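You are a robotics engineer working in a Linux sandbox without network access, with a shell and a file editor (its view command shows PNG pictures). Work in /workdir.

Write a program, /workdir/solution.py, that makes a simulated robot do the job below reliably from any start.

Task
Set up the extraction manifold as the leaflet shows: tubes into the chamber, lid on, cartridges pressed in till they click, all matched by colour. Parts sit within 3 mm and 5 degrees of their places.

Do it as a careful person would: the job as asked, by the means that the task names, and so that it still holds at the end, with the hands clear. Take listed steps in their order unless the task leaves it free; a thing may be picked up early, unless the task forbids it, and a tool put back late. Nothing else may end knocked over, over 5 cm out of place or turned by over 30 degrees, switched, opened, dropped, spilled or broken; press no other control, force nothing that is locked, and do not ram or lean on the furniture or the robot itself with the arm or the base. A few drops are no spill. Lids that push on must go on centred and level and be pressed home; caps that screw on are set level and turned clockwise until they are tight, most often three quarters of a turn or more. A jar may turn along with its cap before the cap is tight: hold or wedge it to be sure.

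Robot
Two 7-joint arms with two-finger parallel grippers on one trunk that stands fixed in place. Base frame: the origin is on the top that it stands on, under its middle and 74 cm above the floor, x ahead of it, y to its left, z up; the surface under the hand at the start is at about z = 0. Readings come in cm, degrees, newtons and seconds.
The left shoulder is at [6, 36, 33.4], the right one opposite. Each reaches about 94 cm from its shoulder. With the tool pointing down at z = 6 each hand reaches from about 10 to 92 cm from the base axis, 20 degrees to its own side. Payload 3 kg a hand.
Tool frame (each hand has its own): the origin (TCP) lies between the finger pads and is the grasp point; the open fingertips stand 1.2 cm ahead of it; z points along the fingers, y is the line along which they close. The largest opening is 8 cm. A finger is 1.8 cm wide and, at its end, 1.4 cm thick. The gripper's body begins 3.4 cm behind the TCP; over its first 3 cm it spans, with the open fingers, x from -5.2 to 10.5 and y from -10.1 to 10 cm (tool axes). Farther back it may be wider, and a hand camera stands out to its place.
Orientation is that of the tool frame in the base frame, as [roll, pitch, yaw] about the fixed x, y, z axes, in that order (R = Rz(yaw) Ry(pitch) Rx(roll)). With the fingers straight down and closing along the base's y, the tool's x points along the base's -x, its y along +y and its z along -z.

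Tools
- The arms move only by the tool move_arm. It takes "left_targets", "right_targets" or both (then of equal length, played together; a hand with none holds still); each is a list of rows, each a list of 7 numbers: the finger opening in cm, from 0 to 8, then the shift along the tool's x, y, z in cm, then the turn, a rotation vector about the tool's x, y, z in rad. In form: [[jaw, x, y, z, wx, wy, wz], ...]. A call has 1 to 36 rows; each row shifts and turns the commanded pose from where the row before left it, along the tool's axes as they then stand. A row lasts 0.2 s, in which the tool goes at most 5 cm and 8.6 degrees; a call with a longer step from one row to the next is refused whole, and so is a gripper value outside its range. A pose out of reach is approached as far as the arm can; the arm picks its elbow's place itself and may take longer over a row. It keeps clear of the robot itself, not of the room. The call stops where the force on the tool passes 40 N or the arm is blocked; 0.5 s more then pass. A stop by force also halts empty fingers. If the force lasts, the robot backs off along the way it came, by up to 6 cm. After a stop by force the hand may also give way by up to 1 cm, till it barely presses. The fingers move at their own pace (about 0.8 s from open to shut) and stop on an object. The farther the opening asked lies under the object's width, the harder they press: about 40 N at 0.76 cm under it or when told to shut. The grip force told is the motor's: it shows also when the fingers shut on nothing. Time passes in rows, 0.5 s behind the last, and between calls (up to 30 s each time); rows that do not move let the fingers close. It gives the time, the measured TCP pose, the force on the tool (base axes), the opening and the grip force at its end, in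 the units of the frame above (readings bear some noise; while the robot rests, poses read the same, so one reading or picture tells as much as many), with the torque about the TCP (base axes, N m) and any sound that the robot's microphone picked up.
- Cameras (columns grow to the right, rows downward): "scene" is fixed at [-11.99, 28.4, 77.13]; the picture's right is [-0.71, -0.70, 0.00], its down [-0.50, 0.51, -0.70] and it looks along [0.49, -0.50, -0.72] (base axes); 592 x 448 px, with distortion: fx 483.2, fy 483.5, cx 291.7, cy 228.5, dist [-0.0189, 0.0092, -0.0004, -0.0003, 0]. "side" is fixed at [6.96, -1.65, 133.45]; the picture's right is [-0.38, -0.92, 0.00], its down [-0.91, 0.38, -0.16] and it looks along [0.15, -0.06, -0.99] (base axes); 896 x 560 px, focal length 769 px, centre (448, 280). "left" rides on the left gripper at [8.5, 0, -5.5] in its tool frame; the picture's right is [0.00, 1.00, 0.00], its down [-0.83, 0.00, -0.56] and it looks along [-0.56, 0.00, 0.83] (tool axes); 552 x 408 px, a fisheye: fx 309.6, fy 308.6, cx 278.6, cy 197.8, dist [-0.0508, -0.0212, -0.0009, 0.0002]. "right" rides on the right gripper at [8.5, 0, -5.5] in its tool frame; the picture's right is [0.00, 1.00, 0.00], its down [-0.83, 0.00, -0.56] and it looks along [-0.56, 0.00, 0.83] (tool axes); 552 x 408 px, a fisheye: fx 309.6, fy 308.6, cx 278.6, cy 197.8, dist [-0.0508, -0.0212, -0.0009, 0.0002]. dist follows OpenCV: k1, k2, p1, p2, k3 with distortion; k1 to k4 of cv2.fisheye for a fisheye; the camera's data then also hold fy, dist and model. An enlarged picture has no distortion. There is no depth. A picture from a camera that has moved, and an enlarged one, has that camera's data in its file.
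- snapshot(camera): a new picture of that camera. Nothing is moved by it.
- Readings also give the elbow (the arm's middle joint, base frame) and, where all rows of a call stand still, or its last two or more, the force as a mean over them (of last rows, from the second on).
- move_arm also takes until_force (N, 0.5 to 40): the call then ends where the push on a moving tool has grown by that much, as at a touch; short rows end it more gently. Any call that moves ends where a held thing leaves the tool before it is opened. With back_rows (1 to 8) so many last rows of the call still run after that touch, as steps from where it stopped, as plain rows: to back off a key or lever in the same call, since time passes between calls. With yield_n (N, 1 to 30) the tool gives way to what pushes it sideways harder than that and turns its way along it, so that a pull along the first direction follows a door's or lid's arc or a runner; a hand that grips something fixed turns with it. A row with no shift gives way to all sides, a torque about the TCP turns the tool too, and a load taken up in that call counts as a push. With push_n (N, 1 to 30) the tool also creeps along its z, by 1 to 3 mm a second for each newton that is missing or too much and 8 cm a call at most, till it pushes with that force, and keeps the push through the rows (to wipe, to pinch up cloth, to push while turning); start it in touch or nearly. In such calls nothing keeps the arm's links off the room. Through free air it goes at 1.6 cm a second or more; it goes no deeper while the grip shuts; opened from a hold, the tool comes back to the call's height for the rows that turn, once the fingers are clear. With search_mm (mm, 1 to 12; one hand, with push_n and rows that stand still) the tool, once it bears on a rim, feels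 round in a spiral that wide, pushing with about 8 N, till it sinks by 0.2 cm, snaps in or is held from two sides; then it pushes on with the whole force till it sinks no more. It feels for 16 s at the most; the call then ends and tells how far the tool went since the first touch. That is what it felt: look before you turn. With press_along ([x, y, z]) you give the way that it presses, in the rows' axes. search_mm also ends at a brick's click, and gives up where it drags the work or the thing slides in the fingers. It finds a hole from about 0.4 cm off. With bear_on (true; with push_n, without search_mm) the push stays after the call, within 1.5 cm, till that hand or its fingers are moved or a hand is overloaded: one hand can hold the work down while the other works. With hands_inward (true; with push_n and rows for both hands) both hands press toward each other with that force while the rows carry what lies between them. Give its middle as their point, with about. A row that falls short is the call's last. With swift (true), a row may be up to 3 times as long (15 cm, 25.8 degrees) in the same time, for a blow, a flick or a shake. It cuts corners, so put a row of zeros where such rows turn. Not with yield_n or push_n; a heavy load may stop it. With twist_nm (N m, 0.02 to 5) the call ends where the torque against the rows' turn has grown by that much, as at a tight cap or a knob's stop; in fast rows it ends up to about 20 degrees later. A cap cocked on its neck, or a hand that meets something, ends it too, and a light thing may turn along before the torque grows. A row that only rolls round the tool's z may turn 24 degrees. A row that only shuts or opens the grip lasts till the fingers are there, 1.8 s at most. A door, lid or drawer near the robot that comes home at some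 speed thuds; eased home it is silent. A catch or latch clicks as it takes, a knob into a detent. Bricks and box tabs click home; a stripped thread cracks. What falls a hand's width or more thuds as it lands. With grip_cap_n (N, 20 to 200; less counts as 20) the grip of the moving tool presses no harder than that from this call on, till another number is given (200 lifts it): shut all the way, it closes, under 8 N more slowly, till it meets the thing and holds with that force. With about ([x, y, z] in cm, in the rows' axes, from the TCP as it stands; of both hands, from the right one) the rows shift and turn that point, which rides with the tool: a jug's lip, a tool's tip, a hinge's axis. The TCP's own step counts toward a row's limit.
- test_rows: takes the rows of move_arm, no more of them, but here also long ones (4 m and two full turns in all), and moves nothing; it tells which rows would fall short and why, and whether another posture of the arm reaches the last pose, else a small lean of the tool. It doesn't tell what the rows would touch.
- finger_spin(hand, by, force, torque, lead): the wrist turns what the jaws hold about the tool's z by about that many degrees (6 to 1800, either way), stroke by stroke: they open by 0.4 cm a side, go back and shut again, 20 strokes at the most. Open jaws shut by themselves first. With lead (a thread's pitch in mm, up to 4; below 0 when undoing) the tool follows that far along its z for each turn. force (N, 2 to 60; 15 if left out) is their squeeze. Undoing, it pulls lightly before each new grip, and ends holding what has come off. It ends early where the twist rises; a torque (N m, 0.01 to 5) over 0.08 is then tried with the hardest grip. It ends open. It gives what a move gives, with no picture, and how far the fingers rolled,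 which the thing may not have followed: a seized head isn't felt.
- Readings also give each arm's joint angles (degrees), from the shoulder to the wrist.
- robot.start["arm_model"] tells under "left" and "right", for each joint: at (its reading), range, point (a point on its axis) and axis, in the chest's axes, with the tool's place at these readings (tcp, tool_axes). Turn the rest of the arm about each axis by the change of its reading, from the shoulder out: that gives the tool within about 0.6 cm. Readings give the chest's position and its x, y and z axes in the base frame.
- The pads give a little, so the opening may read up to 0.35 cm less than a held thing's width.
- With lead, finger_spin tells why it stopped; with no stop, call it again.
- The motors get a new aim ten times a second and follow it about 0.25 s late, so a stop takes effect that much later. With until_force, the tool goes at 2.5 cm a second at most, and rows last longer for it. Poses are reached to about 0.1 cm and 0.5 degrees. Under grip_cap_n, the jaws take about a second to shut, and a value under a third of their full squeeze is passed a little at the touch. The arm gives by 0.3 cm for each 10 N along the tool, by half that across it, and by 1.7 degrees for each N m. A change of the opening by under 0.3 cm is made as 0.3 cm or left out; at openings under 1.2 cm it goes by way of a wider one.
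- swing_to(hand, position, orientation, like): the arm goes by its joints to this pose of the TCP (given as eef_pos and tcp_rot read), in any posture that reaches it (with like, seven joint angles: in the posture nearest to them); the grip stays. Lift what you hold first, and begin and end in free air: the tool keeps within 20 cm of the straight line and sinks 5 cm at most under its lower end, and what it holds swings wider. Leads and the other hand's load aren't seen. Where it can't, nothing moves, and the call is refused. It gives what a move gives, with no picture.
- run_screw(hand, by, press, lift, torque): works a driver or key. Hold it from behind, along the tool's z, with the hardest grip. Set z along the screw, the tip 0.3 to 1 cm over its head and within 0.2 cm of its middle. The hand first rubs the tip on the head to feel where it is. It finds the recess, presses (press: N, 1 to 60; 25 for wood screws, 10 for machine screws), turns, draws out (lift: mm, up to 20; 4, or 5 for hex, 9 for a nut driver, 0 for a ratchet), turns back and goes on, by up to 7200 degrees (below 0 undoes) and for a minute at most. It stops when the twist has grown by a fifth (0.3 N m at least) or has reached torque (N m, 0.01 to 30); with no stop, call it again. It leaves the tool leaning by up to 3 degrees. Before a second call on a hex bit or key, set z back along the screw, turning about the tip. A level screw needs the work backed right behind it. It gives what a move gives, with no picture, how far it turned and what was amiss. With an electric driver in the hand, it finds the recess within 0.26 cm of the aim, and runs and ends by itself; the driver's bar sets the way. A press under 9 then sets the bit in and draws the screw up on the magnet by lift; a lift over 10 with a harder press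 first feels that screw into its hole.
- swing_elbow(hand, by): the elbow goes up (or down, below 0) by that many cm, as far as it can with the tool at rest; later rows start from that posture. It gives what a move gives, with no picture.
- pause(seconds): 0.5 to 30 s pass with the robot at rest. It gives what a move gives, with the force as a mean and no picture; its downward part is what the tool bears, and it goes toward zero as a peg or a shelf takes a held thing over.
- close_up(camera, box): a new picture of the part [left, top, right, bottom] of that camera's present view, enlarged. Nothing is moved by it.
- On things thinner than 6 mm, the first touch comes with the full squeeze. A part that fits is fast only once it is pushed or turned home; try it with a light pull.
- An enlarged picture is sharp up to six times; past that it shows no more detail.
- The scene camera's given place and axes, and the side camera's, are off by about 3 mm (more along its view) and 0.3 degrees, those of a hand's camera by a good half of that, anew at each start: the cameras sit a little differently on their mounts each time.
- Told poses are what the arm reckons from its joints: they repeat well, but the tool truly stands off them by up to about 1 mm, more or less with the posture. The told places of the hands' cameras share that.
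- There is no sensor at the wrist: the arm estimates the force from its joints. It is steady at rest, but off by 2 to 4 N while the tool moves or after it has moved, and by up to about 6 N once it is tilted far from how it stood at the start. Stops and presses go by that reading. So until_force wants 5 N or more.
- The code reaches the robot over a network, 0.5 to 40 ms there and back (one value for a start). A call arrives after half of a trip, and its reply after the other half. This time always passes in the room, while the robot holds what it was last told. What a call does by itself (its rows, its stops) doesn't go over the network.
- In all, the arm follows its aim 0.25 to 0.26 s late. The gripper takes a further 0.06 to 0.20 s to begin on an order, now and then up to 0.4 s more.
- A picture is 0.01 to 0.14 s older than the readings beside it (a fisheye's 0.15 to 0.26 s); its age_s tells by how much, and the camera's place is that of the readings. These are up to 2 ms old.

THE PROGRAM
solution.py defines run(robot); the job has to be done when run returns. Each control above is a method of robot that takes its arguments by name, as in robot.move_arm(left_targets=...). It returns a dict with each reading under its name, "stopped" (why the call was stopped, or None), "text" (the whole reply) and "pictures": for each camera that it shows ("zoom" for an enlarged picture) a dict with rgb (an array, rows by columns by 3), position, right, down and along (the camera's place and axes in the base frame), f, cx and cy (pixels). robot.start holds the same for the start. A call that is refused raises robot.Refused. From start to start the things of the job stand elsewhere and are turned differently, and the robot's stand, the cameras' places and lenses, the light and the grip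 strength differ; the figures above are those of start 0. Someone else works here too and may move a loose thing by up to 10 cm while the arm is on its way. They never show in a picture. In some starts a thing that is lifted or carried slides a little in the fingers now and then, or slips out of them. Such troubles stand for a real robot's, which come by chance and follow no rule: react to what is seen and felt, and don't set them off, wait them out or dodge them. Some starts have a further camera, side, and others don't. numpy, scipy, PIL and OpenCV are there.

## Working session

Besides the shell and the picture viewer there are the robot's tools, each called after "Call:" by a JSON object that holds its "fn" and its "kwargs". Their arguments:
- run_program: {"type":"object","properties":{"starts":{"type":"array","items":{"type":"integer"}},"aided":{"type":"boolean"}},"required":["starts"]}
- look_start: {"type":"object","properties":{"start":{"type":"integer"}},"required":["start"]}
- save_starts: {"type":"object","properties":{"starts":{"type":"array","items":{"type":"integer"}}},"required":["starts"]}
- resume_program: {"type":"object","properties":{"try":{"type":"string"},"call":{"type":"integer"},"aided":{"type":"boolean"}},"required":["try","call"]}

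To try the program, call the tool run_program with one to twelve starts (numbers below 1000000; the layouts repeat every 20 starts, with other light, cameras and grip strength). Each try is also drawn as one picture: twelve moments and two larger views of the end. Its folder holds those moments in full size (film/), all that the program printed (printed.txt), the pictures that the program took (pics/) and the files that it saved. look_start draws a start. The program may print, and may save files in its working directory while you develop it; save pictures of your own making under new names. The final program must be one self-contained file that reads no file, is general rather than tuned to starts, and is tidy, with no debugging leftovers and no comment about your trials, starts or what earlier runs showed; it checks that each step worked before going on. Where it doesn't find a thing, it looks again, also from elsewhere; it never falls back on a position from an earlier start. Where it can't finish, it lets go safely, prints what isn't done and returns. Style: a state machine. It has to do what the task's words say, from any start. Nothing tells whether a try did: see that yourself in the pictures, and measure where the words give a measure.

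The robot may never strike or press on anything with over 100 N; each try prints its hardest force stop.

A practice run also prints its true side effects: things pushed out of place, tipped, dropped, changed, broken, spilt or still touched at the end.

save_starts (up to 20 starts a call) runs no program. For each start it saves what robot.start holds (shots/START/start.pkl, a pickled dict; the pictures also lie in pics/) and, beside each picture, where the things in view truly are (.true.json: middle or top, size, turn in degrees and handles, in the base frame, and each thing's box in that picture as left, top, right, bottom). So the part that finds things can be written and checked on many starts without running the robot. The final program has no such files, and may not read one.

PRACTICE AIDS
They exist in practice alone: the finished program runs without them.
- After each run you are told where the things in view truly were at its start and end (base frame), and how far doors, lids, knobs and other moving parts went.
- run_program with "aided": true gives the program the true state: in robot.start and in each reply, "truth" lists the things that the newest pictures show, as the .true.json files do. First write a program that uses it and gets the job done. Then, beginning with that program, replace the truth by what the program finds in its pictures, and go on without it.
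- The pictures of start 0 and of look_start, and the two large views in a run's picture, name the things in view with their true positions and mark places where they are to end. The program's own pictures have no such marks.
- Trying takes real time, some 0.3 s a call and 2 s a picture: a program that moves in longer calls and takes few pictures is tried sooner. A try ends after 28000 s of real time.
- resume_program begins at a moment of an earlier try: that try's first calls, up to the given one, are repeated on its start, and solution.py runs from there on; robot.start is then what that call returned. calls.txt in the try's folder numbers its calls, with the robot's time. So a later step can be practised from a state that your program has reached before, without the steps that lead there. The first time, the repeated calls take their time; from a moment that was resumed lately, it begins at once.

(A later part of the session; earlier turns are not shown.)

Call:
{"fn": "run_program", "kwargs": {"starts": [132,134,135,136,137,138,139,140,141,142,143,144]}}

```text
start 132: the program ran to its end; ended at 720 s after 465 calls; force stops 0; side effects: none; picture: runs/037_start132/film.png
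truly, at the start (base frame, cm): manifold chamber middle [27.9, -0.1, 4.8], turned 50.0 degrees; collection tube middle [27.7, 32.8, 4.6], turned -113.0 degrees; collection tube middle [26.0, 28.8, 4.6], turned -113.0 degrees; collection tube middle [24.2, 24.7, 4.6], turned -113.0 degrees; collection tube middle [22.5, 20.7, 4.6], turned -113.0 degrees; manifold lid middle [23.7, -25.6, 2.6], turned -95.0 degrees; extraction cartridge middle [31.0, -19.5, 4.7], turned -95.0 degrees; extraction cartridge middle [30.6, -23.9, 4.7], turned -95.0 degrees; extraction cartridge middle [30.3, -28.3, 4.7], turned -95.0 degrees; extraction cartridge middle [36.2, -35.1, 0.9], turned 160.0 degrees; manifold leaflet middle [54.5, -2.9, 13.3], turned -98.0 degrees; label tape roll middle [59.0, 49.0, 1.0], turned -90.0 degrees; cartridge holder middle [25.3, -25.7, 1.0], turned -95.0 degrees; lens wipe box middle [59.0, -51.0, 3.5], turned -97.0 degrees
truly, at the end (base frame, cm): manifold chamber middle [27.9, -0.1, 4.8], turned 50.0 degrees; collection tube middle [28.0, 0.1, 4.8], turned -154.0 degrees; collection tube middle [22.8, -6.0, 4.8], turned -93.0 degrees; collection tube middle [30.6, 3.2, 4.8], turned -170.0 degrees; collection tube middle [25.4, -2.9, 4.8], turned -94.0 degrees; manifold lid middle [26.7, -1.5, 10.8], turned 50.0 degrees; extraction cartridge middle [30.6, 3.1, 15.4], turned -78.0 degrees; extraction cartridge middle [28.0, 0.0, 15.4], turned -94.0 degrees; extraction cartridge middle [25.4, -3.0, 15.4], turned -78.0 degrees; extraction cartridge middle [22.8, -6.0, 15.4], turned 152.0 degrees
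The manifold is set up.

start 134: the program ran to its end; ended at 658 s after 416 calls; force stops 0; side effects: none; picture: runs/037_start134/film.png
truly, at the start (base frame, cm): manifold chamber middle [27.9, -3.2, 4.8], turned 162.0 degrees; collection tube middle [32.8, 31.4, 4.6], turned -123.0 degrees; collection tube middle [30.5, 27.7, 4.6], turned -123.0 degrees; collection tube middle [28.1, 24.0, 4.6], turned -123.0 degrees; collection tube middle [25.7, 20.3, 4.6], turned -123.0 degrees; manifold lid middle [22.2, -24.6, 2.6], turned -85.0 degrees; extraction cartridge middle [28.4, -17.5, 4.7], turned -85.0 degrees; extraction cartridge middle [28.8, -21.9, 4.7], turned -85.0 degrees; extraction cartridge middle [29.1, -26.3, 4.7], turned -85.0 degrees; extraction cartridge middle [29.5, -30.6, 4.7], turned -85.0 degrees; manifold leaflet middle [55.8, -2.7, 13.3], turned -90.0 degrees; label tape roll middle [59.0, 49.0, 1.0], turned -90.0 degrees; lens wipe box middle [59.0, -51.0, 3.5], turned -97.0 degrees; collection tube holder middle [29.3, 25.8, 1.7], turned -123.0 degrees; cartridge holder middle [23.8, -24.5, 1.0], turned -85.0 degrees
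truly, at the end (base frame, cm): manifold chamber middle [27.9, -3.2, 4.8], turned 162.0 degrees; collection tube middle [27.7, -3.1, 4.8], turned -95.0 degrees; collection tube middle [35.3, -5.6, 4.8], turned -142.0 degrees; collection tube middle [23.9, -1.8, 4.8], turned -156.0 degrees; collection tube middle [31.5, -4.4, 4.8], turned -66.0 degrees; manifold lid middle [29.5, -3.8, 10.8], turned 162.0 degrees; extraction cartridge middle [23.8, -1.9, 15.4], turned -97.0 degrees; extraction cartridge middle [27.6, -3.1, 15.4], turned -55.0 degrees; extraction cartridge middle [31.4, -4.4, 15.4], turned -154.0 degrees; extraction cartridge middle [35.2, -5.7, 15.4], turned -58.0 degrees
The manifold is set up.

start 135: the program ran to its end; ended at 756 s after 481 calls; force stops 0; side effects: none; picture: runs/037_start135/film.png
truly, at the start (base frame, cm): manifold chamber middle [24.7, 8.0, 4.8], turned -97.0 degrees; collection tube middle [26.8, 40.3, 4.6], turned -108.0 degrees; collection tube middle [25.4, 36.1, 4.6], turned -108.0 degrees; collection tube middle [24.0, 32.0, 4.6], turned -108.0 degrees; collection tube middle [22.6, 27.8, 4.6], turned -108.0 degrees; manifold lid middle [22.7, -15.5, 2.6], turned -89.0 degrees; extraction cartridge middle [29.4, -8.8, 4.7], turned -89.0 degrees; extraction cartridge middle [29.5, -13.2, 4.7], turned -89.0 degrees; extraction cartridge middle [30.5, -19.3, 1.6], turned -46.0 degrees; extraction cartridge middle [29.5, -27.2, 1.2], turned -118.0 degrees; manifold leaflet middle [49.4, -1.5, 13.3], turned -85.0 degrees; label tape roll middle [59.0, 59.0, 1.0], turned -90.0 degrees; collection tube holder middle [24.7, 34.0, 1.7], turned -108.0 degrees
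truly, at the end (base frame, cm): manifold chamber middle [24.7, 8.0, 4.8], turned -97.0 degrees; collection tube middle [24.7, 7.7, 4.8], turned -161.0 degrees; collection tube middle [25.6, 15.6, 4.8], turned -54.0 degrees; collection tube middle [24.2, 3.7, 4.8], turned 140.0 degrees; collection tube middle [25.2, 11.7, 4.8], turned -84.0 degrees; manifold lid middle [24.9, 9.7, 10.8], turned -97.0 degrees; extraction cartridge middle [24.2, 3.7, 15.4], turned -149.0 degrees; extraction cartridge middle [24.7, 7.7, 15.4], turned -74.0 degrees; extraction cartridge middle [25.1, 11.7, 15.4], turned 151.0 degrees; extraction cartridge middle [25.5, 15.6, 15.4], turned 110.0 degrees
align: the chamber is not where it was
The manifold is set up.

start 136: the program ran to its end; ended at 922 s after 549 calls; force stops 0; side effects: none; picture: runs/037_start136/film.png
truly, at the start (base frame, cm): manifold chamber middle [24.0, -3.1, 4.8], turned 171.0 degrees; collection tube middle [27.5, 29.1, 4.6], turned -109.0 degrees; collection tube middle [26.0, 24.9, 4.6], turned -109.0 degrees; collection tube middle [24.6, 20.8, 4.6], turned -109.0 degrees; collection tube middle [23.1, 16.6, 4.6], turned -109.0 degrees; manifold lid middle [23.1, -30.6, 2.6], turned 82.0 degrees; extraction cartridge middle [30.5, -25.0, 1.6], turned 162.0 degrees; extraction cartridge middle [31.3, -30.9, 4.7], turned -97.0 degrees; extraction cartridge middle [30.7, -35.2, 4.7], turned -97.0 degrees; extraction cartridge middle [30.2, -39.6, 4.7], turned -97.0 degrees; manifold leaflet middle [53.9, -2.7, 13.3], turned -93.0 degrees; lens wipe box middle [59.0, -56.0, 3.5], turned -97.0 degrees; cartridge holder middle [25.9, -32.4, 1.0], turned -97.0 degrees; label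 tape roll middle [59.0, 44.0, 1.0], turned -90.0 degrees
truly, at the end (base frame, cm): manifold chamber middle [24.0, -3.2, 4.8], turned 171.0 degrees; collection tube middle [23.7, -3.1, 4.8], turned -87.0 degrees; collection tube middle [31.7, -4.3, 4.8], turned -146.0 degrees; collection tube middle [19.8, -2.5, 4.8], turned -117.0 degrees; collection tube middle [27.7, -3.7, 4.8], turned -103.0 degrees; manifold lid middle [25.8, -3.4, 10.8], turned 171.0 degrees; extraction cartridge middle [19.8, -2.4, 15.4], turned 148.0 degrees; extraction cartridge middle [23.8, -3.1, 15.4], turned -91.0 degrees; extraction cartridge middle [27.7, -3.7, 15.4], turned -63.0 degrees; extraction cartridge middle [31.7, -4.3, 15.4], turned -90.0 degrees
fetch: the left hand touched something on its way
The manifold is set up.

start 137: the program ran to its end; ended at 635 s after 409 calls; force stops 0; side effects: none; picture: runs/037_start137/film.png
truly, at the start (base frame, cm): manifold chamber middle [30.7, -2.7, 4.8], turned 21.0 degrees; collection tube middle [28.0, 29.0, 4.6], turned -67.0 degrees; collection tube middle [29.7, 25.0, 4.6], turned -67.0 degrees; collection tube middle [31.5, 20.9, 4.6], turned -67.0 degrees; collection tube middle [33.2, 16.9, 4.6], turned -67.0 degrees; manifold lid middle [27.2, -27.5, 2.6], turned -87.0 degrees; extraction cartridge middle [33.6, -20.5, 4.7], turned -87.0 degrees; extraction cartridge middle [33.8, -24.9, 4.7], turned -87.0 degrees; extraction cartridge middle [34.1, -29.3, 4.7], turned -87.0 degrees; extraction cartridge middle [34.7, -37.3, 1.6], turned -103.0 degrees; manifold leaflet middle [60.0, 3.4, 13.3], turned -85.0 degrees; label tape roll middle [64.0, 44.0, 1.0], turned -90.0 degrees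; cartridge holder middle [28.8, -27.4, 1.0], turned -87.0 degrees
truly, at the end (base frame, cm): manifold chamber middle [30.7, -2.7, 4.8], turned 21.0 degrees; collection tube middle [30.9, -2.6, 4.8], turned -60.0 degrees; collection tube middle [23.4, -5.5, 4.8], turned -47.0 degrees; collection tube middle [34.7, -1.2, 4.8], turned -120.0 degrees; collection tube middle [27.2, -4.1, 4.8], turned -60.0 degrees; manifold lid middle [29.0, -3.3, 10.8], turned 21.0 degrees; extraction cartridge middle [34.6, -1.2, 15.4], turned -76.0 degrees; extraction cartridge middle [30.9, -2.6, 15.4], turned -46.0 degrees; extraction cartridge middle [27.2, -4.0, 15.4], turned -76.0 degrees; extraction cartridge middle [23.4, -5.4, 15.4], turned 122.0 degrees
The manifold is set up.

start 138: the program ran to its end; ended at 955 s after 525 calls; force stops 0; side effects: none; picture: runs/037_start138/film.png
truly, at the start (base frame, cm): manifold chamber middle [26.1, 0.6, 4.8], turned 86.0 degrees; collection tube middle [28.0, 34.1, 4.6], turned -83.0 degrees; collection tube middle [28.6, 29.7, 4.6], turned -83.0 degrees; collection tube middle [29.1, 25.4, 4.6], turned -83.0 degrees; collection tube middle [29.7, 21.0, 4.6], turned -83.0 degrees; manifold lid middle [25.1, -26.3, 2.6], turned -84.0 degrees; extraction cartridge middle [32.2, -16.6, 1.6], turned 54.0 degrees; extraction cartridge middle [33.0, -20.4, 1.5], turned 108.0 degrees; extraction cartridge middle [32.1, -27.8, 4.7], turned -84.0 degrees; extraction cartridge middle [33.5, -37.8, 0.9], turned -65.0 degrees; manifold leaflet middle [52.4, -4.0, 13.3], turned -91.0 degrees; lens wipe box middle [59.0, -51.0, 3.5], turned -97.0 degrees; label tape roll middle [59.0, 49.0, 1.0], turned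 -90.0 degrees; cartridge holder middle [26.7, -26.1, 1.0], turned -84.0 degrees; collection tube holder middle [28.8, 27.6, 1.7], turned -83.0 degrees
truly, at the end (base frame, cm): manifold chamber middle [26.2, 0.6, 4.8], turned 86.0 degrees; collection tube middle [26.2, 0.8, 4.8], turned -56.0 degrees; collection tube middle [25.7, -7.2, 4.8], turned 4.0 degrees; collection tube middle [26.5, 4.8, 4.8], turned -56.0 degrees; collection tube middle [25.9, -3.2, 4.8], turned -117.0 degrees; manifold lid middle [26.1, -1.3, 10.8], turned 86.0 degrees; extraction cartridge middle [26.5, 4.7, 15.4], turned -116.0 degrees; extraction cartridge middle [26.2, 0.7, 15.4], turned -126.0 degrees; extraction cartridge middle [26.0, -3.2, 15.4], turned -87.0 degrees; extraction cartridge middle [25.7, -7.2, 15.4], turned 19.0 degrees
The manifold is set up.

start 139: the program ran to its end; ended at 915 s after 555 calls; force stops 0; side effects: none; picture: runs/037_start139/film.png
truly, at the start (base frame, cm): manifold chamber middle [27.6, 4.5, 4.8], turned -32.0 degrees; collection tube middle [27.0, 38.5, 4.6], turned -94.0 degrees; collection tube middle [26.7, 34.1, 4.6], turned -94.0 degrees; collection tube middle [26.4, 29.7, 4.6], turned -94.0 degrees; collection tube middle [26.2, 25.3, 4.6], turned -94.0 degrees; manifold lid middle [22.6, -19.7, 2.6], turned -95.0 degrees; extraction cartridge middle [31.7, -8.1, 0.9], turned 97.0 degrees; extraction cartridge middle [29.6, -18.1, 4.7], turned -95.0 degrees; extraction cartridge middle [29.1, -22.5, 4.7], turned -95.0 degrees; extraction cartridge middle [29.7, -29.3, 1.6], turned -7.0 degrees; manifold leaflet middle [54.7, 5.0, 13.3], turned -91.0 degrees; label tape roll middle [59.0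, 54.0, 1.0], turned -90.0 degrees; collection tube holder middle [26.6, 31.9, 1.7], turned -94.0 degrees; cartridge holder middle [24.2, -19.8, 1.0], turned -95.0 degrees; lens wipe box middle [59.0, -46.0, 3.5], turned -97.0 degrees
truly, at the end (base frame, cm): manifold chamber middle [27.7, 4.5, 4.8], turned -32.0 degrees; collection tube middle [27.9, 4.4, 4.8], turned -79.0 degrees; collection tube middle [21.1, 8.6, 4.8], turned -79.0 degrees; collection tube middle [31.3, 2.3, 4.8], turned -79.0 degrees; collection tube middle [24.5, 6.4, 4.8], turned -95.0 degrees; manifold lid middle [26.2, 5.4, 10.8], turned -32.0 degrees; extraction cartridge middle [31.3, 2.1, 15.4], turned 171.0 degrees; extraction cartridge middle [27.9, 4.3, 15.4], turned -99.0 degrees; extraction cartridge middle [24.5, 6.4, 15.4], turned -99.0 degrees; extraction cartridge middle [21.1, 8.5, 15.5], turned 167.0 degrees
The manifold is set up.

start 140: the program ran to its end; ended at 712 s after 458 calls; force stops 0; side effects: none; picture: runs/037_start140/film.png
truly, at the start (base frame, cm): manifold chamber middle [34.9, -14.6, 4.8], turned -1.0 degrees; collection tube middle [27.5, 15.6, 4.6], turned -65.0 degrees; collection tube middle [29.4, 11.6, 4.6], turned -65.0 degrees; collection tube middle [31.2, 7.6, 4.6], turned -65.0 degrees; collection tube middle [33.1, 3.7, 4.6], turned -65.0 degrees; manifold lid middle [28.7, -32.7, 2.6], turned -109.0 degrees; extraction cartridge middle [37.2, -28.7, 4.7], turned -109.0 degrees; extraction cartridge middle [35.8, -32.8, 4.7], turned -109.0 degrees; extraction cartridge middle [34.4, -37.0, 4.7], turned -109.0 degrees; extraction cartridge middle [33.0, -41.1, 4.7], turned -109.0 degrees; manifold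 leaflet middle [58.9, -12.5, 13.3], turned -93.0 degrees; cartridge holder middle [30.2, -33.2, 1.0], turned -109.0 degrees; lens wipe box middle [64.0, -61.0, 3.5], turned -97.0 degrees
truly, at the end (base frame, cm): manifold chamber middle [34.9, -14.7, 4.8], turned -1.0 degrees; collection tube middle [35.2, -14.7, 4.8], turned -63.0 degrees; collection tube middle [27.1, -14.5, 4.8], turned -67.0 degrees; collection tube middle [39.2, -14.7, 4.8], turned -36.0 degrees; collection tube middle [31.2, -14.6, 4.8], turned -110.0 degrees; manifold lid middle [33.1, -14.6, 10.8], turned -1.0 degrees; extraction cartridge middle [39.1, -14.7, 15.4], turned -83.0 degrees; extraction cartridge middle [35.2, -14.6, 15.4], turned -159.0 degrees; extraction cartridge middle [31.1, -14.5, 15.4], turned 53.0 degrees; extraction cartridge middle [27.2, -14.4, 15.4], turned 16.0 degrees
The manifold is set up.

start 141: the program ran to its end; ended at 658 s after 419 calls; force stops 0; side effects: none; picture: runs/037_start141/film.png
truly, at the start (base frame, cm): manifold chamber middle [28.7, 9.1, 4.8], turned 60.0 degrees; collection tube middle [35.4, 41.7, 4.6], turned -94.0 degrees; collection tube middle [35.1, 37.3, 4.6], turned -94.0 degrees; collection tube middle [34.8, 32.9, 4.6], turned -94.0 degrees; collection tube middle [34.5, 28.5, 4.6], turned -94.0 degrees; manifold lid middle [27.9, -18.9, 2.6], turned -87.0 degrees; extraction cartridge middle [34.4, -11.9, 4.7], turned -87.0 degrees; extraction cartridge middle [34.6, -16.3, 4.7], turned -87.0 degrees; extraction cartridge middle [34.8, -20.7, 4.7], turned -87.0 degrees; extraction cartridge middle [35.1, -25.1, 4.7], turned -87.0 degrees; manifold leaflet middle [57.8, 12.1, 13.3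], turned -101.0 degrees; collection tube holder middle [34.9, 35.1, 1.7], turned -94.0 degrees; label tape roll middle [64.0, 59.0, 1.0], turned -90.0 degrees; cartridge holder middle [29.5, -18.8, 1.0], turned -87.0 degrees; lens wipe box middle [64.0, -41.0, 3.5], turned -97.0 degrees
truly, at the end (base frame, cm): manifold chamber middle [28.7, 9.1, 4.8], turned 60.0 degrees; collection tube middle [28.8, 9.3, 4.8], turned -153.0 degrees; collection tube middle [24.8, 2.4, 4.8], turned -5.0 degrees; collection tube middle [30.8, 12.8, 4.8], turned -79.0 degrees; collection tube middle [26.7, 5.8, 4.8], turned -34.0 degrees; manifold lid middle [27.8, 7.6, 10.8], turned 60.0 degrees; extraction cartridge middle [30.8, 12.8, 15.4], turned -68.0 degrees; extraction cartridge middle [28.8, 9.3, 15.4], turned 82.0 degrees; extraction cartridge middle [26.8, 5.9, 15.4], turned -19.0 degrees; extraction cartridge middle [24.7, 2.5, 15.4], turned -70.0 degrees
The manifold is set up.

start 142: the program ran to its end; ended at 758 s after 451 calls; force stops 0; side effects: none; picture: runs/037_start142/film.png
truly, at the start (base frame, cm): manifold chamber middle [29.7, 0.4, 4.8], turned -153.0 degrees; collection tube middle [32.7, 33.0, 4.6], turned -100.0 degrees; collection tube middle [31.9, 28.7, 4.6], turned -100.0 degrees; collection tube middle [31.2, 24.3, 4.6], turned -100.0 degrees; collection tube middle [30.4, 20.0, 4.6], turned -100.0 degrees; manifold lid middle [24.2, -29.4, 2.6], turned 81.0 degrees; extraction cartridge middle [31.9, -14.9, 1.4], turned -175.0 degrees; extraction cartridge middle [32.0, -23.3, 4.7], turned -91.0 degrees; extraction cartridge middle [32.0, -27.7, 4.7], turned -91.0 degrees; extraction cartridge middle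 [32.8, -33.7, 1.6], turned 103.0 degrees; label tape roll middle [59.0, 49.0, 1.0], turned -90.0 degrees; lens wipe box middle [59.0, -51.0, 3.5], turned -97.0 degrees; manifold leaflet middle [55.4, 7.7, 13.3], turned -89.0 degrees; collection tube holder middle [31.6, 26.5, 1.7], turned -100.0 degrees
truly, at the end (base frame, cm): manifold chamber middle [29.7, 0.4, 4.8], turned -153.0 degrees; collection tube middle [29.4, 0.3, 4.8], turned -45.0 degrees; collection tube middle [36.5, 4.0, 4.8], turned -73.0 degrees; collection tube middle [25.9, -1.5, 4.8], turned -104.0 degrees; collection tube middle [33.0, 2.1, 4.8], turned -43.0 degrees; manifold lid middle [31.2, 1.2, 10.8], turned -153.0 degrees; extraction cartridge middle [25.9, -1.6, 15.4], turned 94.0 degrees; extraction cartridge middle [29.4, 0.2, 15.4], turned -80.0 degrees; extraction cartridge middle [33.0, 2.1, 15.4], turned -111.0 degrees; extraction cartridge middle [36.6, 3.9, 15.4], turned -3.0 degrees
The manifold is set up.

start 143: the program ran to its end; ended at 793 s after 469 calls; force stops 0; side effects: none; picture: runs/037_start143/film.png
truly, at the start (base frame, cm): manifold chamber middle [25.6, 4.9, 4.8], turned -151.0 degrees; collection tube middle [25.1, 36.1, 4.6], turned -75.0 degrees; collection tube middle [26.2, 31.8, 4.6], turned -75.0 degrees; collection tube middle [27.4, 27.6, 4.6], turned -75.0 degrees; collection tube middle [28.6, 23.4, 4.6], turned -75.0 degrees; manifold lid middle [22.8, -21.9, 2.6], turned -86.0 degrees; extraction cartridge middle [29.4, -8.4, 0.9], turned 85.0 degrees; extraction cartridge middle [29.5, -19.2, 4.7], turned -86.0 degrees; extraction cartridge middle [29.8, -23.6, 4.7], turned -86.0 degrees; extraction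 cartridge middle [31.7, -30.2, 1.6], turned -95.0 degrees; manifold leaflet middle [54.2, 16.3, 13.3], turned -81.0 degrees; label tape roll middle [59.0, 54.0, 1.0], turned -90.0 degrees; collection tube holder middle [26.8, 29.7, 1.7], turned -75.0 degrees; cartridge holder middle [24.4, -21.8, 1.0], turned -86.0 degrees
truly, at the end (base frame, cm): manifold chamber middle [25.6, 4.9, 4.8], turned -151.0 degrees; collection tube middle [25.4, 4.8, 4.8], turned -76.0 degrees; collection tube middle [32.4, 8.6, 4.8], turned -76.0 degrees; collection tube middle [21.9, 2.9, 4.8], turned -121.0 degrees; collection tube middle [28.9, 6.7, 4.8], turned -76.0 degrees; manifold lid middle [27.1, 5.7, 10.8], turned -151.0 degrees; extraction cartridge middle [21.8, 2.8, 15.4], turned -77.0 degrees; extraction cartridge middle [25.3, 4.7, 15.4], turned 111.0 degrees; extraction cartridge middle [28.8, 6.7, 15.4], turned -97.0 degrees; extraction cartridge middle [32.3, 8.6, 15.4], turned 88.0 degrees
The manifold is set up.

start 144: the program ran to its end; ended at 936 s after 532 calls; force stops 0; side effects: none; picture: runs/037_start144/film.png
truly, at the start (base frame, cm): manifold chamber middle [26.5, -7.4, 4.8], turned 135.0 degrees; collection tube middle [23.6, 28.3, 4.6], turned -83.0 degrees; collection tube middle [24.1, 24.0, 4.6], turned -83.0 degrees; collection tube middle [24.6, 19.6, 4.6], turned -83.0 degrees; collection tube middle [25.1, 15.2, 4.6], turned -83.0 degrees; manifold lid middle [23.0, -31.0, 2.6], turned -83.0 degrees; extraction cartridge middle [28.9, -23.5, 4.7], turned -82.0 degrees; extraction cartridge middle [29.4, -27.9, 4.7], turned -82.0 degrees; extraction cartridge middle [30.8, -34.7, 1.8], turned 97.0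 degrees; extraction cartridge middle [31.8, -37.9, 1.6], turned -25.0 degrees; manifold leaflet middle [53.1, -10.0, 13.3], turned -82.0 degrees; lens wipe box middle [59.0, -56.0, 3.5], turned -97.0 degrees; cartridge holder middle [24.6, -30.8, 1.0], turned -82.0 degrees
truly, at the end (base frame, cm): manifold chamber middle [26.5, -7.4, 4.8], turned 135.0 degrees; collection tube middle [26.4, -7.2, 4.8], turned 22.0 degrees; collection tube middle [32.0, -12.8, 4.8], turned -58.0 degrees; collection tube middle [23.5, -4.4, 4.8], turned -7.0 degrees; collection tube middle [29.2, -10.1, 4.8], turned -98.0 degrees; manifold lid middle [27.8, -8.5, 10.8], turned 135.0 degrees; extraction cartridge middle [23.5, -4.3, 15.4], turned -160.0 degrees; extraction cartridge middle [26.4, -7.1, 15.4], turned -112.0 degrees; extraction cartridge middle [29.2, -10.0, 15.4], turned -163.0 degrees; extraction cartridge middle [32.0, -12.8, 15.4], turned -162.0 degrees
The manifold is set up.
```

```bash
cd /workdir; export OMP_NUM_THREADS=1 OPENBLAS_NUM_THREADS=1; python3 dev/sum.py 037 | head -150; wc -l src/*.py
```

```text
## 037_start132
PREPARE SWING SURVEY 
 yt#34: i [short L291 0.3/0] [short L293 0.3/0] (r t0 d0.4 o3.2) f a n g WITHDRAW c 
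 gt#71: i (r t0 d0.4 o3.2) f a n g WITHDRAW c 
 bt#104: i (r t0 d0.4 o3.2) f a n g WITHDRAW c 
 rt#137: i (r t0 d0.4 o3.2) f a n g WITHDRAW c 
 l#173: i SWING (l t0 d-4.0 o6.6) f a n g WITHDRAW c 
 bc#209: i (l t0 d1.4 o3.2) f a F P LIFT_OFF a F P snap P g WITHDRAW c 
 yc#298: i (l t0 d1.4 o3.2) f a F P P snap P g WITHDRAW c 
 gc#348: i (l t0 d1.4 o3.2) f a F P snap P g WITHDRAW c 
 rc#399: i (l t90 d4.8 o2.8) f HAND_OVER a F P P snap P g WITHDRAW c FINISH
 low: SUR.pads=0.09/11@233 INS.tube=0.65/78@263 FET.tube=0.64/116@265 ALI.tube=0.67/36@268 ALI.cham=0.67/94@289 CHE.cham=0.68/284@279 CHE.tube=0.64/77@271 INS.lid=0.95/250@292 FET.lid=0.95/375@294 ALI.lid=0.89/113@295 CHE.lid=0.9/116@373 INS.cart=0.42/86@353 FET.cart=0.44/131@359 ALI.cart=0.76/61@304 PRE.cart=0.76/57@306 PRE.lid=0.94/112@307 WIT.cart=0.73/70@348 CHE.cart=0.81/154@351 INS.tray=0.7/18@355 HAN.cart=0.74/98@360 | 464 real 1207
## 037_start134
PREPARE SURVEY 
 yt#33: i [short L289 0.3/0] (r t0 d0.4 o3.2) f a n g WITHDRAW c 
 gt#70: i (r t0 d0.4 o3.2) f a n g WITHDRAW c 
 bt#106: i (r t0 d0.4 o3.2) f a n g WITHDRAW c 
 rt#139: i (r t0 d0.4 o3.2) f a n g WITHDRAW c 
 l#172: i SWING (l t0 d-4.0 o6.6) f a n g WITHDRAW c 
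 bc#216: i (l t0 d1.4 o3.2) f a F P snap P g WITHDRAW c 
 yc#260: i (l t0 d1.4 o3.2) f a F P snap P g WITHDRAW c 
 gc#308: i (l t0 d1.4 o3.2) f a F P snap P g WITHDRAW c 
 rc#355: i (l t0 d1.4 o3.2) f a F P P snap P g WITHDRAW c FINISH SWING
 low: SUR.pads=0.09/9@230 INS.tube=0.66/79@263 FET.tube=0.65/117@265 ALI.tube=0.73/37@268 ALI.cham=0.56/61@280 CHE.cham=0.66/283@290 CHE.tube=0.59/71@273 INS.lid=0.94/248@292 FET.lid=0.95/373@294 ALI.lid=0.83/99@297 CHE.lid=0.89/229@300 INS.cart=0.84/161@301 FET.cart=0.81/221@346 ALI.cart=0.76/62@332 PRE.cart=0.76/62@338 PRE.lid=0.9/79@339 WIT.cart=0.76/73@340 CHE.cart=0.81/155@343 | 414 real 1024
## 037_start135
PREPARE SURVEY SWING 
 yt#34: i [short L293 0.3/0] (r t0 d0.4 o3.2) f a n g WITHDRAW c 
 bt#69: i (r t0 d0.4 o3.2) f a 
   L369 !! TROUBLE align the chamber is not where it was
    RECOVER SURVEY a n g WITHDRAW c 
 rt#124: i (r t0 d0.4 o3.2) f a n g WITHDRAW c 
 gt#166: i (r t-10 d0.4 o3.2) f a n g WITHDRAW c 
 l#205: i (l t0 d-4.0 o6.6) f a n g WITHDRAW c 
 bc#242: i (l t0 d1.4 o3.2) f a F P snap P g WITHDRAW c 
 gc#286: i (l t10 d1.4 o3.2) f a F P h0.55 P snap P g WITHDRAW c 
 rc#341: i (l t75 d5.7 o2.8) f HAND_OVER a SWING F P h0.32 snap P g WITHDRAW c 
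 yc#409: i (l t90 d5.9 o2.8) f HAND_OVER a F P h0.59 P snap P g WITHDRAW c FINISH
 low: SUR.pads=0.1/9@229 INS.tube=0.61/70@285 FET.tube=0.66/111@287 ALI.tube=0.76/39@277 ALI.cham=0.43/47@267 CHE.cham=0.69/298@272 CHE.tube=0.67/81@260 INS.lid=0.89/234@294 FET.lid=0.91/359@296 ALI.lid=0.85/106@308 CHE.lid=0.85/193@312 INS.cart=0.4/56@337 FET.cart=0.41/37@366 ALI.cart=0.71/58@352 PRE.cart=0.7/57@354 PRE.lid=0.86/103@310 WIT.cart=0.73/69@356 CHE.cart=0.77/147@331 INS.tray=0.47/13@335 HAN.cart=0.71/106@370 | 480 real 1216
## 037_start136
PREPARE SURVEY [short L139 0.4/0] 
 yt#33: i SWING (r t0 d0.4 o3.2) f a n g WITHDRAW c 
 gt#71: i (r t0 d0.4 o3.2) f a n g WITHDRAW c 
 rt#107: i (r t0 d0.4 o3.2) f a n g WITHDRAW c 
 bt#143: i (r t0 d0.4 o3.2) f a n g WITHDRAW c 
 l#179: i SWING (l t0 d-4.0 o6.6) f a n g WITHDRAW c 
 gc#220: i (l t0 d1.4 o3.2) f a F P snap P g WITHDRAW c 
 rc#271: i (l t-10 d1.4 o3.2) f a [short L643 30.5/17] SWING F P h0.47 snap P g WITHDRAW c 
 yc#324: i (l t0 d1.4 o3.2) f a F P P snap P g WITHDRAW c 
 bc#371: i (l t-105 d4.9 o2.8) f 
   L788 !! TROUBLE fetch the left hand touched something on its way
    RECOVER SURVEY 
 bc#413: i (l t-90 d1.2 o2.8 R) f SET_DOWN 
 bc#435: i [short L861 0.3/0] (r t90 d4.8 o2.8) f HAND_OVER a F P LIFT_OFF a F P h0.40 snap P g WITHDRAW c FINISH
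 low: SUR.pads=0.1/12@8 INS.tube=0.6/72@263 FET.tube=0.61/111@265 ALI.tube=0.74/38@268 ALI.cham=0.48/52@289 CHE.cham=0.62/267@292 CHE.tube=0.61/73@271 INS.lid=0.94/248@294 FET.lid=0.94/370@296 ALI.lid=0.86/103@297 CHE.lid=0.87/116@387 INS.cart=0.4/81@365 FET.cart=0.4/120@369 ALI.cart=0.71/58@372 PRE.cart=0.79/61@384 PRE.lid=0.92/96@324 WIT.cart=0.77/73@386 CHE.cart=0.76/146@328 INS.tray=0.21/13@347 HAN.cart=0.58/82@370 | 548 real 1493
## 037_start137
PREPARE SURVEY 
 yt#34: i [short L290 0.3/0] (r t0 d0.4 o3.2) f a n g WITHDRAW c 
 gt#68: i (r t0 d0.4 o3.2) f a n g WITHDRAW c 
 bt#104: i (r t0 d0.4 o3.2) f a n g WITHDRAW c 
 rt#137: i (r t0 d0.4 o3.2) f a n g WITHDRAW c 
 l#170: i [short L469 0.4/0] SWING (l t-10 d-4.1 o6.6) f a n g WITHDRAW c 
 bc#205: i (l t0 d1.4 o3.2) f a F P h0.43 snap P g WITHDRAW c 
 yc#250: i (l t0 d1.4 o3.2) f a F P snap P g WITHDRAW c 
 gc#297: i (l t0 d1.4 o3.2) f a F P snap P g WITHDRAW c 
 rc#341: i (l t105 d4.9 o2.8) f HAND_OVER a SWING F P h0.53 P snap P g WITHDRAW c FINISH SWING
 low: SUR.pads=0.1/10@230 INS.tube=0.71/86@272 FET.tube=0.7/127@274 ALI.tube=0.76/39@257 ALI.cham=0.59/140@269 CHE.cham=0.72/313@288 CHE.tube=0.68/82@271 INS.lid=0.96/257@290 FET.lid=0.95/126@291 ALI.lid=0.92/115@293 CHE.lid=0.9/117@359 INS.cart=0.48/88@340 FET.cart=0.44/39@344 ALI.cart=0.75/58@315 PRE.cart=0.75/59@356 PRE.lid=0.92/110@305 WIT.cart=0.8/76@358 CHE.cart=0.86/164@337 INS.tray=0.99/28@341 HAN.cart=0.81/111@348 | 407 real 977
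## 037_start138
PREPARE SURVEY [short L139 0.3/0] 
 yt#33: i (r t0 d0.4 o3.2) f a n g WITHDRAW c 
 gt#67: i (r t0 d0.4 o3.2) f a n g WITHDRAW c 
 bt#100: i (r t0 d0.4 o3.2) f a n g WITHDRAW c 
 rt#133: i (r t0 d0.4 o3.2) f a n g WITHDRAW c 
 l#169: i SWING (l t0 d-4.0 o6.6) f a n g WITHDRAW c 
 yc#207: i (l t0 d1.4 o3.2) f a F P snap P g WITHDRAW c 
 rc#258: i SWING (r t75 d5.7 o2.3) f HAND_OVER a SWING F P snap P g WITHDRAW c 
 gc#333: i (l t135 d3.6 o8.0 R) f SET_DOWN 
 gc#356: i (l t90 d4.8 o2.8) f HAND_OVER a F P P snap P g WITHDRAW c 
 bc#419: i (l t105 d1.4 o2.8 R) f SET_DOWN 
 bc#446: i [short L893 0.3/0] SWING (l t90 d4.8 o2.8) f HAND_OVER a SWING F P snap P g WITHDRAW c FINISH
 low: SUR.pads=0.13/13@4 INS.tube=0.76/88@270 FET.tube=0.75/131@272 ALI.tube=0.78/40@257 ALI.cham=0.57/80@287 CHE.cham=0.59/246@277 CHE.tube=0.67/80@269 INS.lid=0.91/239@290 FET.lid=0.91/359@292 ALI.lid=0.87/63@392 CHE.lid=0.87/224@296 INS.cart=0.0/0@316 FET.cart=0.37/111@358 ALI.cart=0.71/56@329 PRE.cart=0.72/55@331 PRE.lid=0.94/60@398 WIT.cart=0.77/73@308 CHE.cart=0.8/152@372 INS.tray=0.0/0@350 HAN.cart=0.69/98@359 | 523 real 1451
## 037_start139
PREPARE SURVEY SWING 
 yt#34: i (r t0 d0.4 o3.2) f a n g WITHDRAW c 
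 gt#71: i [short L346 0.3/0] [short L349 1.3/0] (r t0 d0.4 o3.2) f a n g WITHDRAW c 
 bt#107: i (r t0 d0.4 o3.2) f a n g WITHDRAW c 
 rt#140: i (r t0 d0.4 o3.2) f a n g WITHDRAW c 
 l#173: i (l t-10 d-4.1 o6.6) f a n g WITHDRAW c 
 gc#210: i (l t0 d1.4 o3.2) f a F P h0.52 snap P g WITHDRAW c 
 yc#262: i (l t-10 d1.4 o3.2) f a F P P snap P g WITHDRAW c 
 rc#326: i (l t90 d4.8 o2.8) f HAND_OVER a SWING F P snap P g WITHDRAW WITHDRAW WITHDRAW c 
 bc#400: i (r t135 d3.6 o8.0 R) f SET_DOWN 
 bc#422: i (l t90 d4.8 o2.8) f HAND_OVER a F P LIFT_OFF a F P LIFT_OFF a F P h0.56 P h0.28 snap P g WITHDRAW c FINISH
 low: SUR.pads=0.09/11@8 INS.tube=0.71/85@263 FET.tube=0.71/128@265 ALI.tube=0.77/40@257 ALI.cham=0.58/140@269 CHE.cham=0.66/278@279 CHE.tube=0.61/73@271 INS.lid=0.9/242@290 FET.lid=0.92/368@292 ALI.lid=0.88/78@344 CHE.lid=0.89/138@354 INS.cart=0.0/0@335 FET.cart=0.35/103@374 ALI.cart=0.68/52@387 PRE.cart=0.71/54@383 PRE.lid=0.91/92@323 WIT.cart=0.7/67@309 CHE.cart=0.78/149@312 INS.tray=0.53/11@370 HAN.cart=0.68/97@341 | 553 real 1556
## 037_start140
PREPARE SURVEY 
 yt#33: i (l t0 d0.4 o3.2) f a n g WITHDRAW c 
 gt#66: i SWING (r t-10 d0.4 o3.2) f a n g WITHDRAW c 
 bt#101: i (r t0 d0.4 o3.2) f a n g WITHDRAW c 
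 rt#134: i (l t0 d0.4 o3.2) f a n g WITHDRAW c 
 l#172: i (l t-10 d-4.1 o6.6) f a n g WITHDRAW c 
 bc#209: i (l t0 d1.4 o3.2) f a F P P h0.36 snap P g WITHDRAW c 
 yc#265: i (l t-10 d1.4 o3.2) f a F P LIFT_OFF a F P h0.49 snap P g WITHDRAW c 
 gc#362: i (l t0 d1.4 o3.2) f a F P P snap P g WITHDRAW c 
 rc#412: i (l t-10 d1.4 o3.2) f a [short L890 0.3/0] F P snap P g WITHDRAW c FINISH
 low: SUR.pads=0.1/12@45 INS.tube=0.61/74@261 FET.tube=0.64/114@263 ALI.tube=0.76/40@257 ALI.cham=0.7/99@287 CHE.cham=0.72/348@259 CHE.tube=0.64/77@269 INS.lid=0.95/256@290 FET.lid=0.96/384@292 ALI.lid=0.92/116@293 CHE.lid=0.91/236@297 INS.cart=0.79/144@298 FET.cart=0.77/208@336 ALI.cart=0.72/55@337 PRE.cart=0.77/58@358 PRE.lid=0.95/113@308 WIT.cart=0.77/71@330 CHE.cart=0.79/151@350 | 457 real 1205
## 037_start141
PREPARE SURVEY SWING 
 yt#34: i [short L293 0.4/0] (r t-10 d0.4 o3.2) f a n g WITHDRAW c 
 gt#73: i (l t20 d0.4 o3.2) f a n g WITHDRAW c 
 bt#110: i (r t0 d0.4 o3.2) f a n g WITHDRAW c 
 rt#146: i (r t0 d0.4 o3.2) f a n g WITHDRAW c 
 l#179: i (l t10 d-4.1 o6.6) f a n g WITHDRAW c 
 bc#214: i (l t10 d1.4 o3.2) f a F P snap P g WITHDRAW c 
 yc#261: i (l t0 d1.4 o3.2) f a F P snap P g WITHDRAW c 
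 rc#307: i (l t0 d1.4 o3.2) f a F P h0.45 P snap P g WITHDRAW c 
 gc#368: i (l t-10 d1.4 o3.2) f a F P P snap P g WITHDRAW c FINISH
 low: SUR.pads=0.12/11@3 INS.tube=0.64/76@274 FET.tube=0.64/116@276 ALI.tube=0.77/39@277 ALI.cham=0.49/121@269 CHE.cham=0.68/294@290 CHE.tube=0.69/84@273 INS.lid=0.83/220@292 FET.lid=0.87/344@294 ALI.lid=0.87/106@295 CHE.lid=0.85/137@341 INS.cart=0.8/144@299 FET.cart=0.78/214@301 ALI.cart=0.73/60@330 PRE.cart=0.76/61@338 PRE.lid=0.89/92@322 WIT.cart=0.7/67@357 CHE.cart=0.7/134@360 | 418 real 1084
## 037_start142
PREPARE SURVEY 
 yt#33: i (r t-10 d0.4 o3.2) f a n g WITHDRAW c 
 gt#69: i (r t0 d0.4 o3.2) f a n g WITHDRAW c 
 bt#105: i (r t0 d0.4 o3.2) f a n g WITHDRAW c 
 rt#141: i (r t0 d0.4 o3.2) f a n g WITHDRAW c 
 l#174: i SWING (l t0 d-4.0 o6.6) f a n g WITHDRAW c 
 gc#212: i (l t0 d1.4 o3.2) f a F P snap P g WITHDRAW c 
 yc#270: i (l t0 d1.4 o3.2) f a F P P snap P g WITHDRAW c 
 bc#318: i (l t105 d5.0 o2.8) f HAND_OVER a SWING F P P snap P g WITHDRAW c 
 rc#384: i (l t90 d5.9 o2.8) f HAND_OVER a SWING F P snap P g WITHDRAW c FINISH
 low: SUR.pads=0.12/11@227 INS.tube=0.61/72@261 FET.tube=0.61/108@263 ALI.tube=0.77/31@277 ALI.cham=0.54/58@278 CHE.cham=0.62/259@281 CHE.tube=0.64/89@260 INS.lid=0.94/247@292 FET.lid=0.94/372@294 ALI.lid=0.89/110@295 CHE.lid=0.87/142@351 INS.cart=0.0/0@331 FET.cart=0.45/40@335 ALI.cart=0.69/53@340 PRE.cart=0.72/57@346 PRE.lid=0.89/70@349 WIT.cart=0.73/69@350 CHE.cart=0.8/151@353 INS.tray=0.74/23@330 HAN.cart=0.67/96@338 | 450 real 1191
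## 037_start143
PREPARE SURVEY SWING 
 yt#34: i (r t0 d0.4 o3.2) f a n g WITHDRAW c 
 gt#72: i (r t0 d0.4 o3.2) f a n g WITHDRAW c 
 bt#110: i [short L403 1.2/2] (r t0 d0.4 o3.2) f [short L411 1.7/0] SWING a n g WITHDRAW c 
 rt#149: i (r t0 d0.4 o3.2) f a n g WITHDRAW c 
 l#185: i (l t0 d-4.0 o6.6) f a n g WITHDRAW c 
 gc#222: i (l t10 d1.4 o3.2) f a F P P h0.27 snap P g WITHDRAW c 
 yc#273: i (l t0 d1.4 o3.2) f a F P snap P g WITHDRAW c 
 rc#321: i (l t90 d5.9 o2.8) f HAND_OVER a [short L737 0.3/0] SWING F P snap P g WITHDRAW c 
 bc#383: i (r t75 d1.0 o2.3 R) f SET_DOWN 
 bc#405: i SWING (l t90 d4.8 o2.8) f HAND_OVER a F P snap P g WITHDRAW c FINISH
 low: SUR.pads=0.08/8@2 INS.tube=0.74/89@263 FET.tube=0.68/123@276 ALI.tube=0.8/41@268 ALI.cham=0.52/57@280 CHE.cham=0.69/298@292 CHE.tube=0.67/81@282 INS.lid=0.94/249@294 FET.lid=0.95/125@295 ALI.lid=0.89/112@297 CHE.lid=0.87/169@331 INS.cart=0.0/0@338 FET.cart=0.45/133@374 ALI.cart=0.64/51@349 PRE.cart=0.66/52@351 PRE.lid=0.88/106@314 WIT.cart=0.75/71@383 CHE.cart=0.78/149@333 INS.tray=0.39/6@369 HAN.cart=0.75/107@375 | 468 real 1207
## 037_start144
PREPARE SURVEY [short L140 0.4/0] 
 yt#33: i SWING (r t10 d0.4 o3.2) f a n g WITHDRAW c 
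 gt#72: i (r t10 d0.4 o3.2) f a n g WITHDRAW c 
 bt#105: i (r t0 d0.4 o3.2) f a n g WITHDRAW c 
 rt#138: i (r t0 d0.4 o3.2) f a n g WITHDRAW c 
 l#171: i (l t0 d-4.0 o6.6) f a n g WITHDRAW c 
 bc#217: i (l t0 d1.4 o3.2) f a F P snap P g WITHDRAW c 
   99 src/a_geometry.py
   84 src/b_arm.py
  101 src/c_solids.py
  189 src/d_pictures.py
  233 src/e_things.py
  142 src/f_search.py
  205 src/g_hands.py
  139 src/h_bench.py
  260 src/i_plans.py
  102 src/j_pilot.py
  396 src/k_job.py
 1950 total
```

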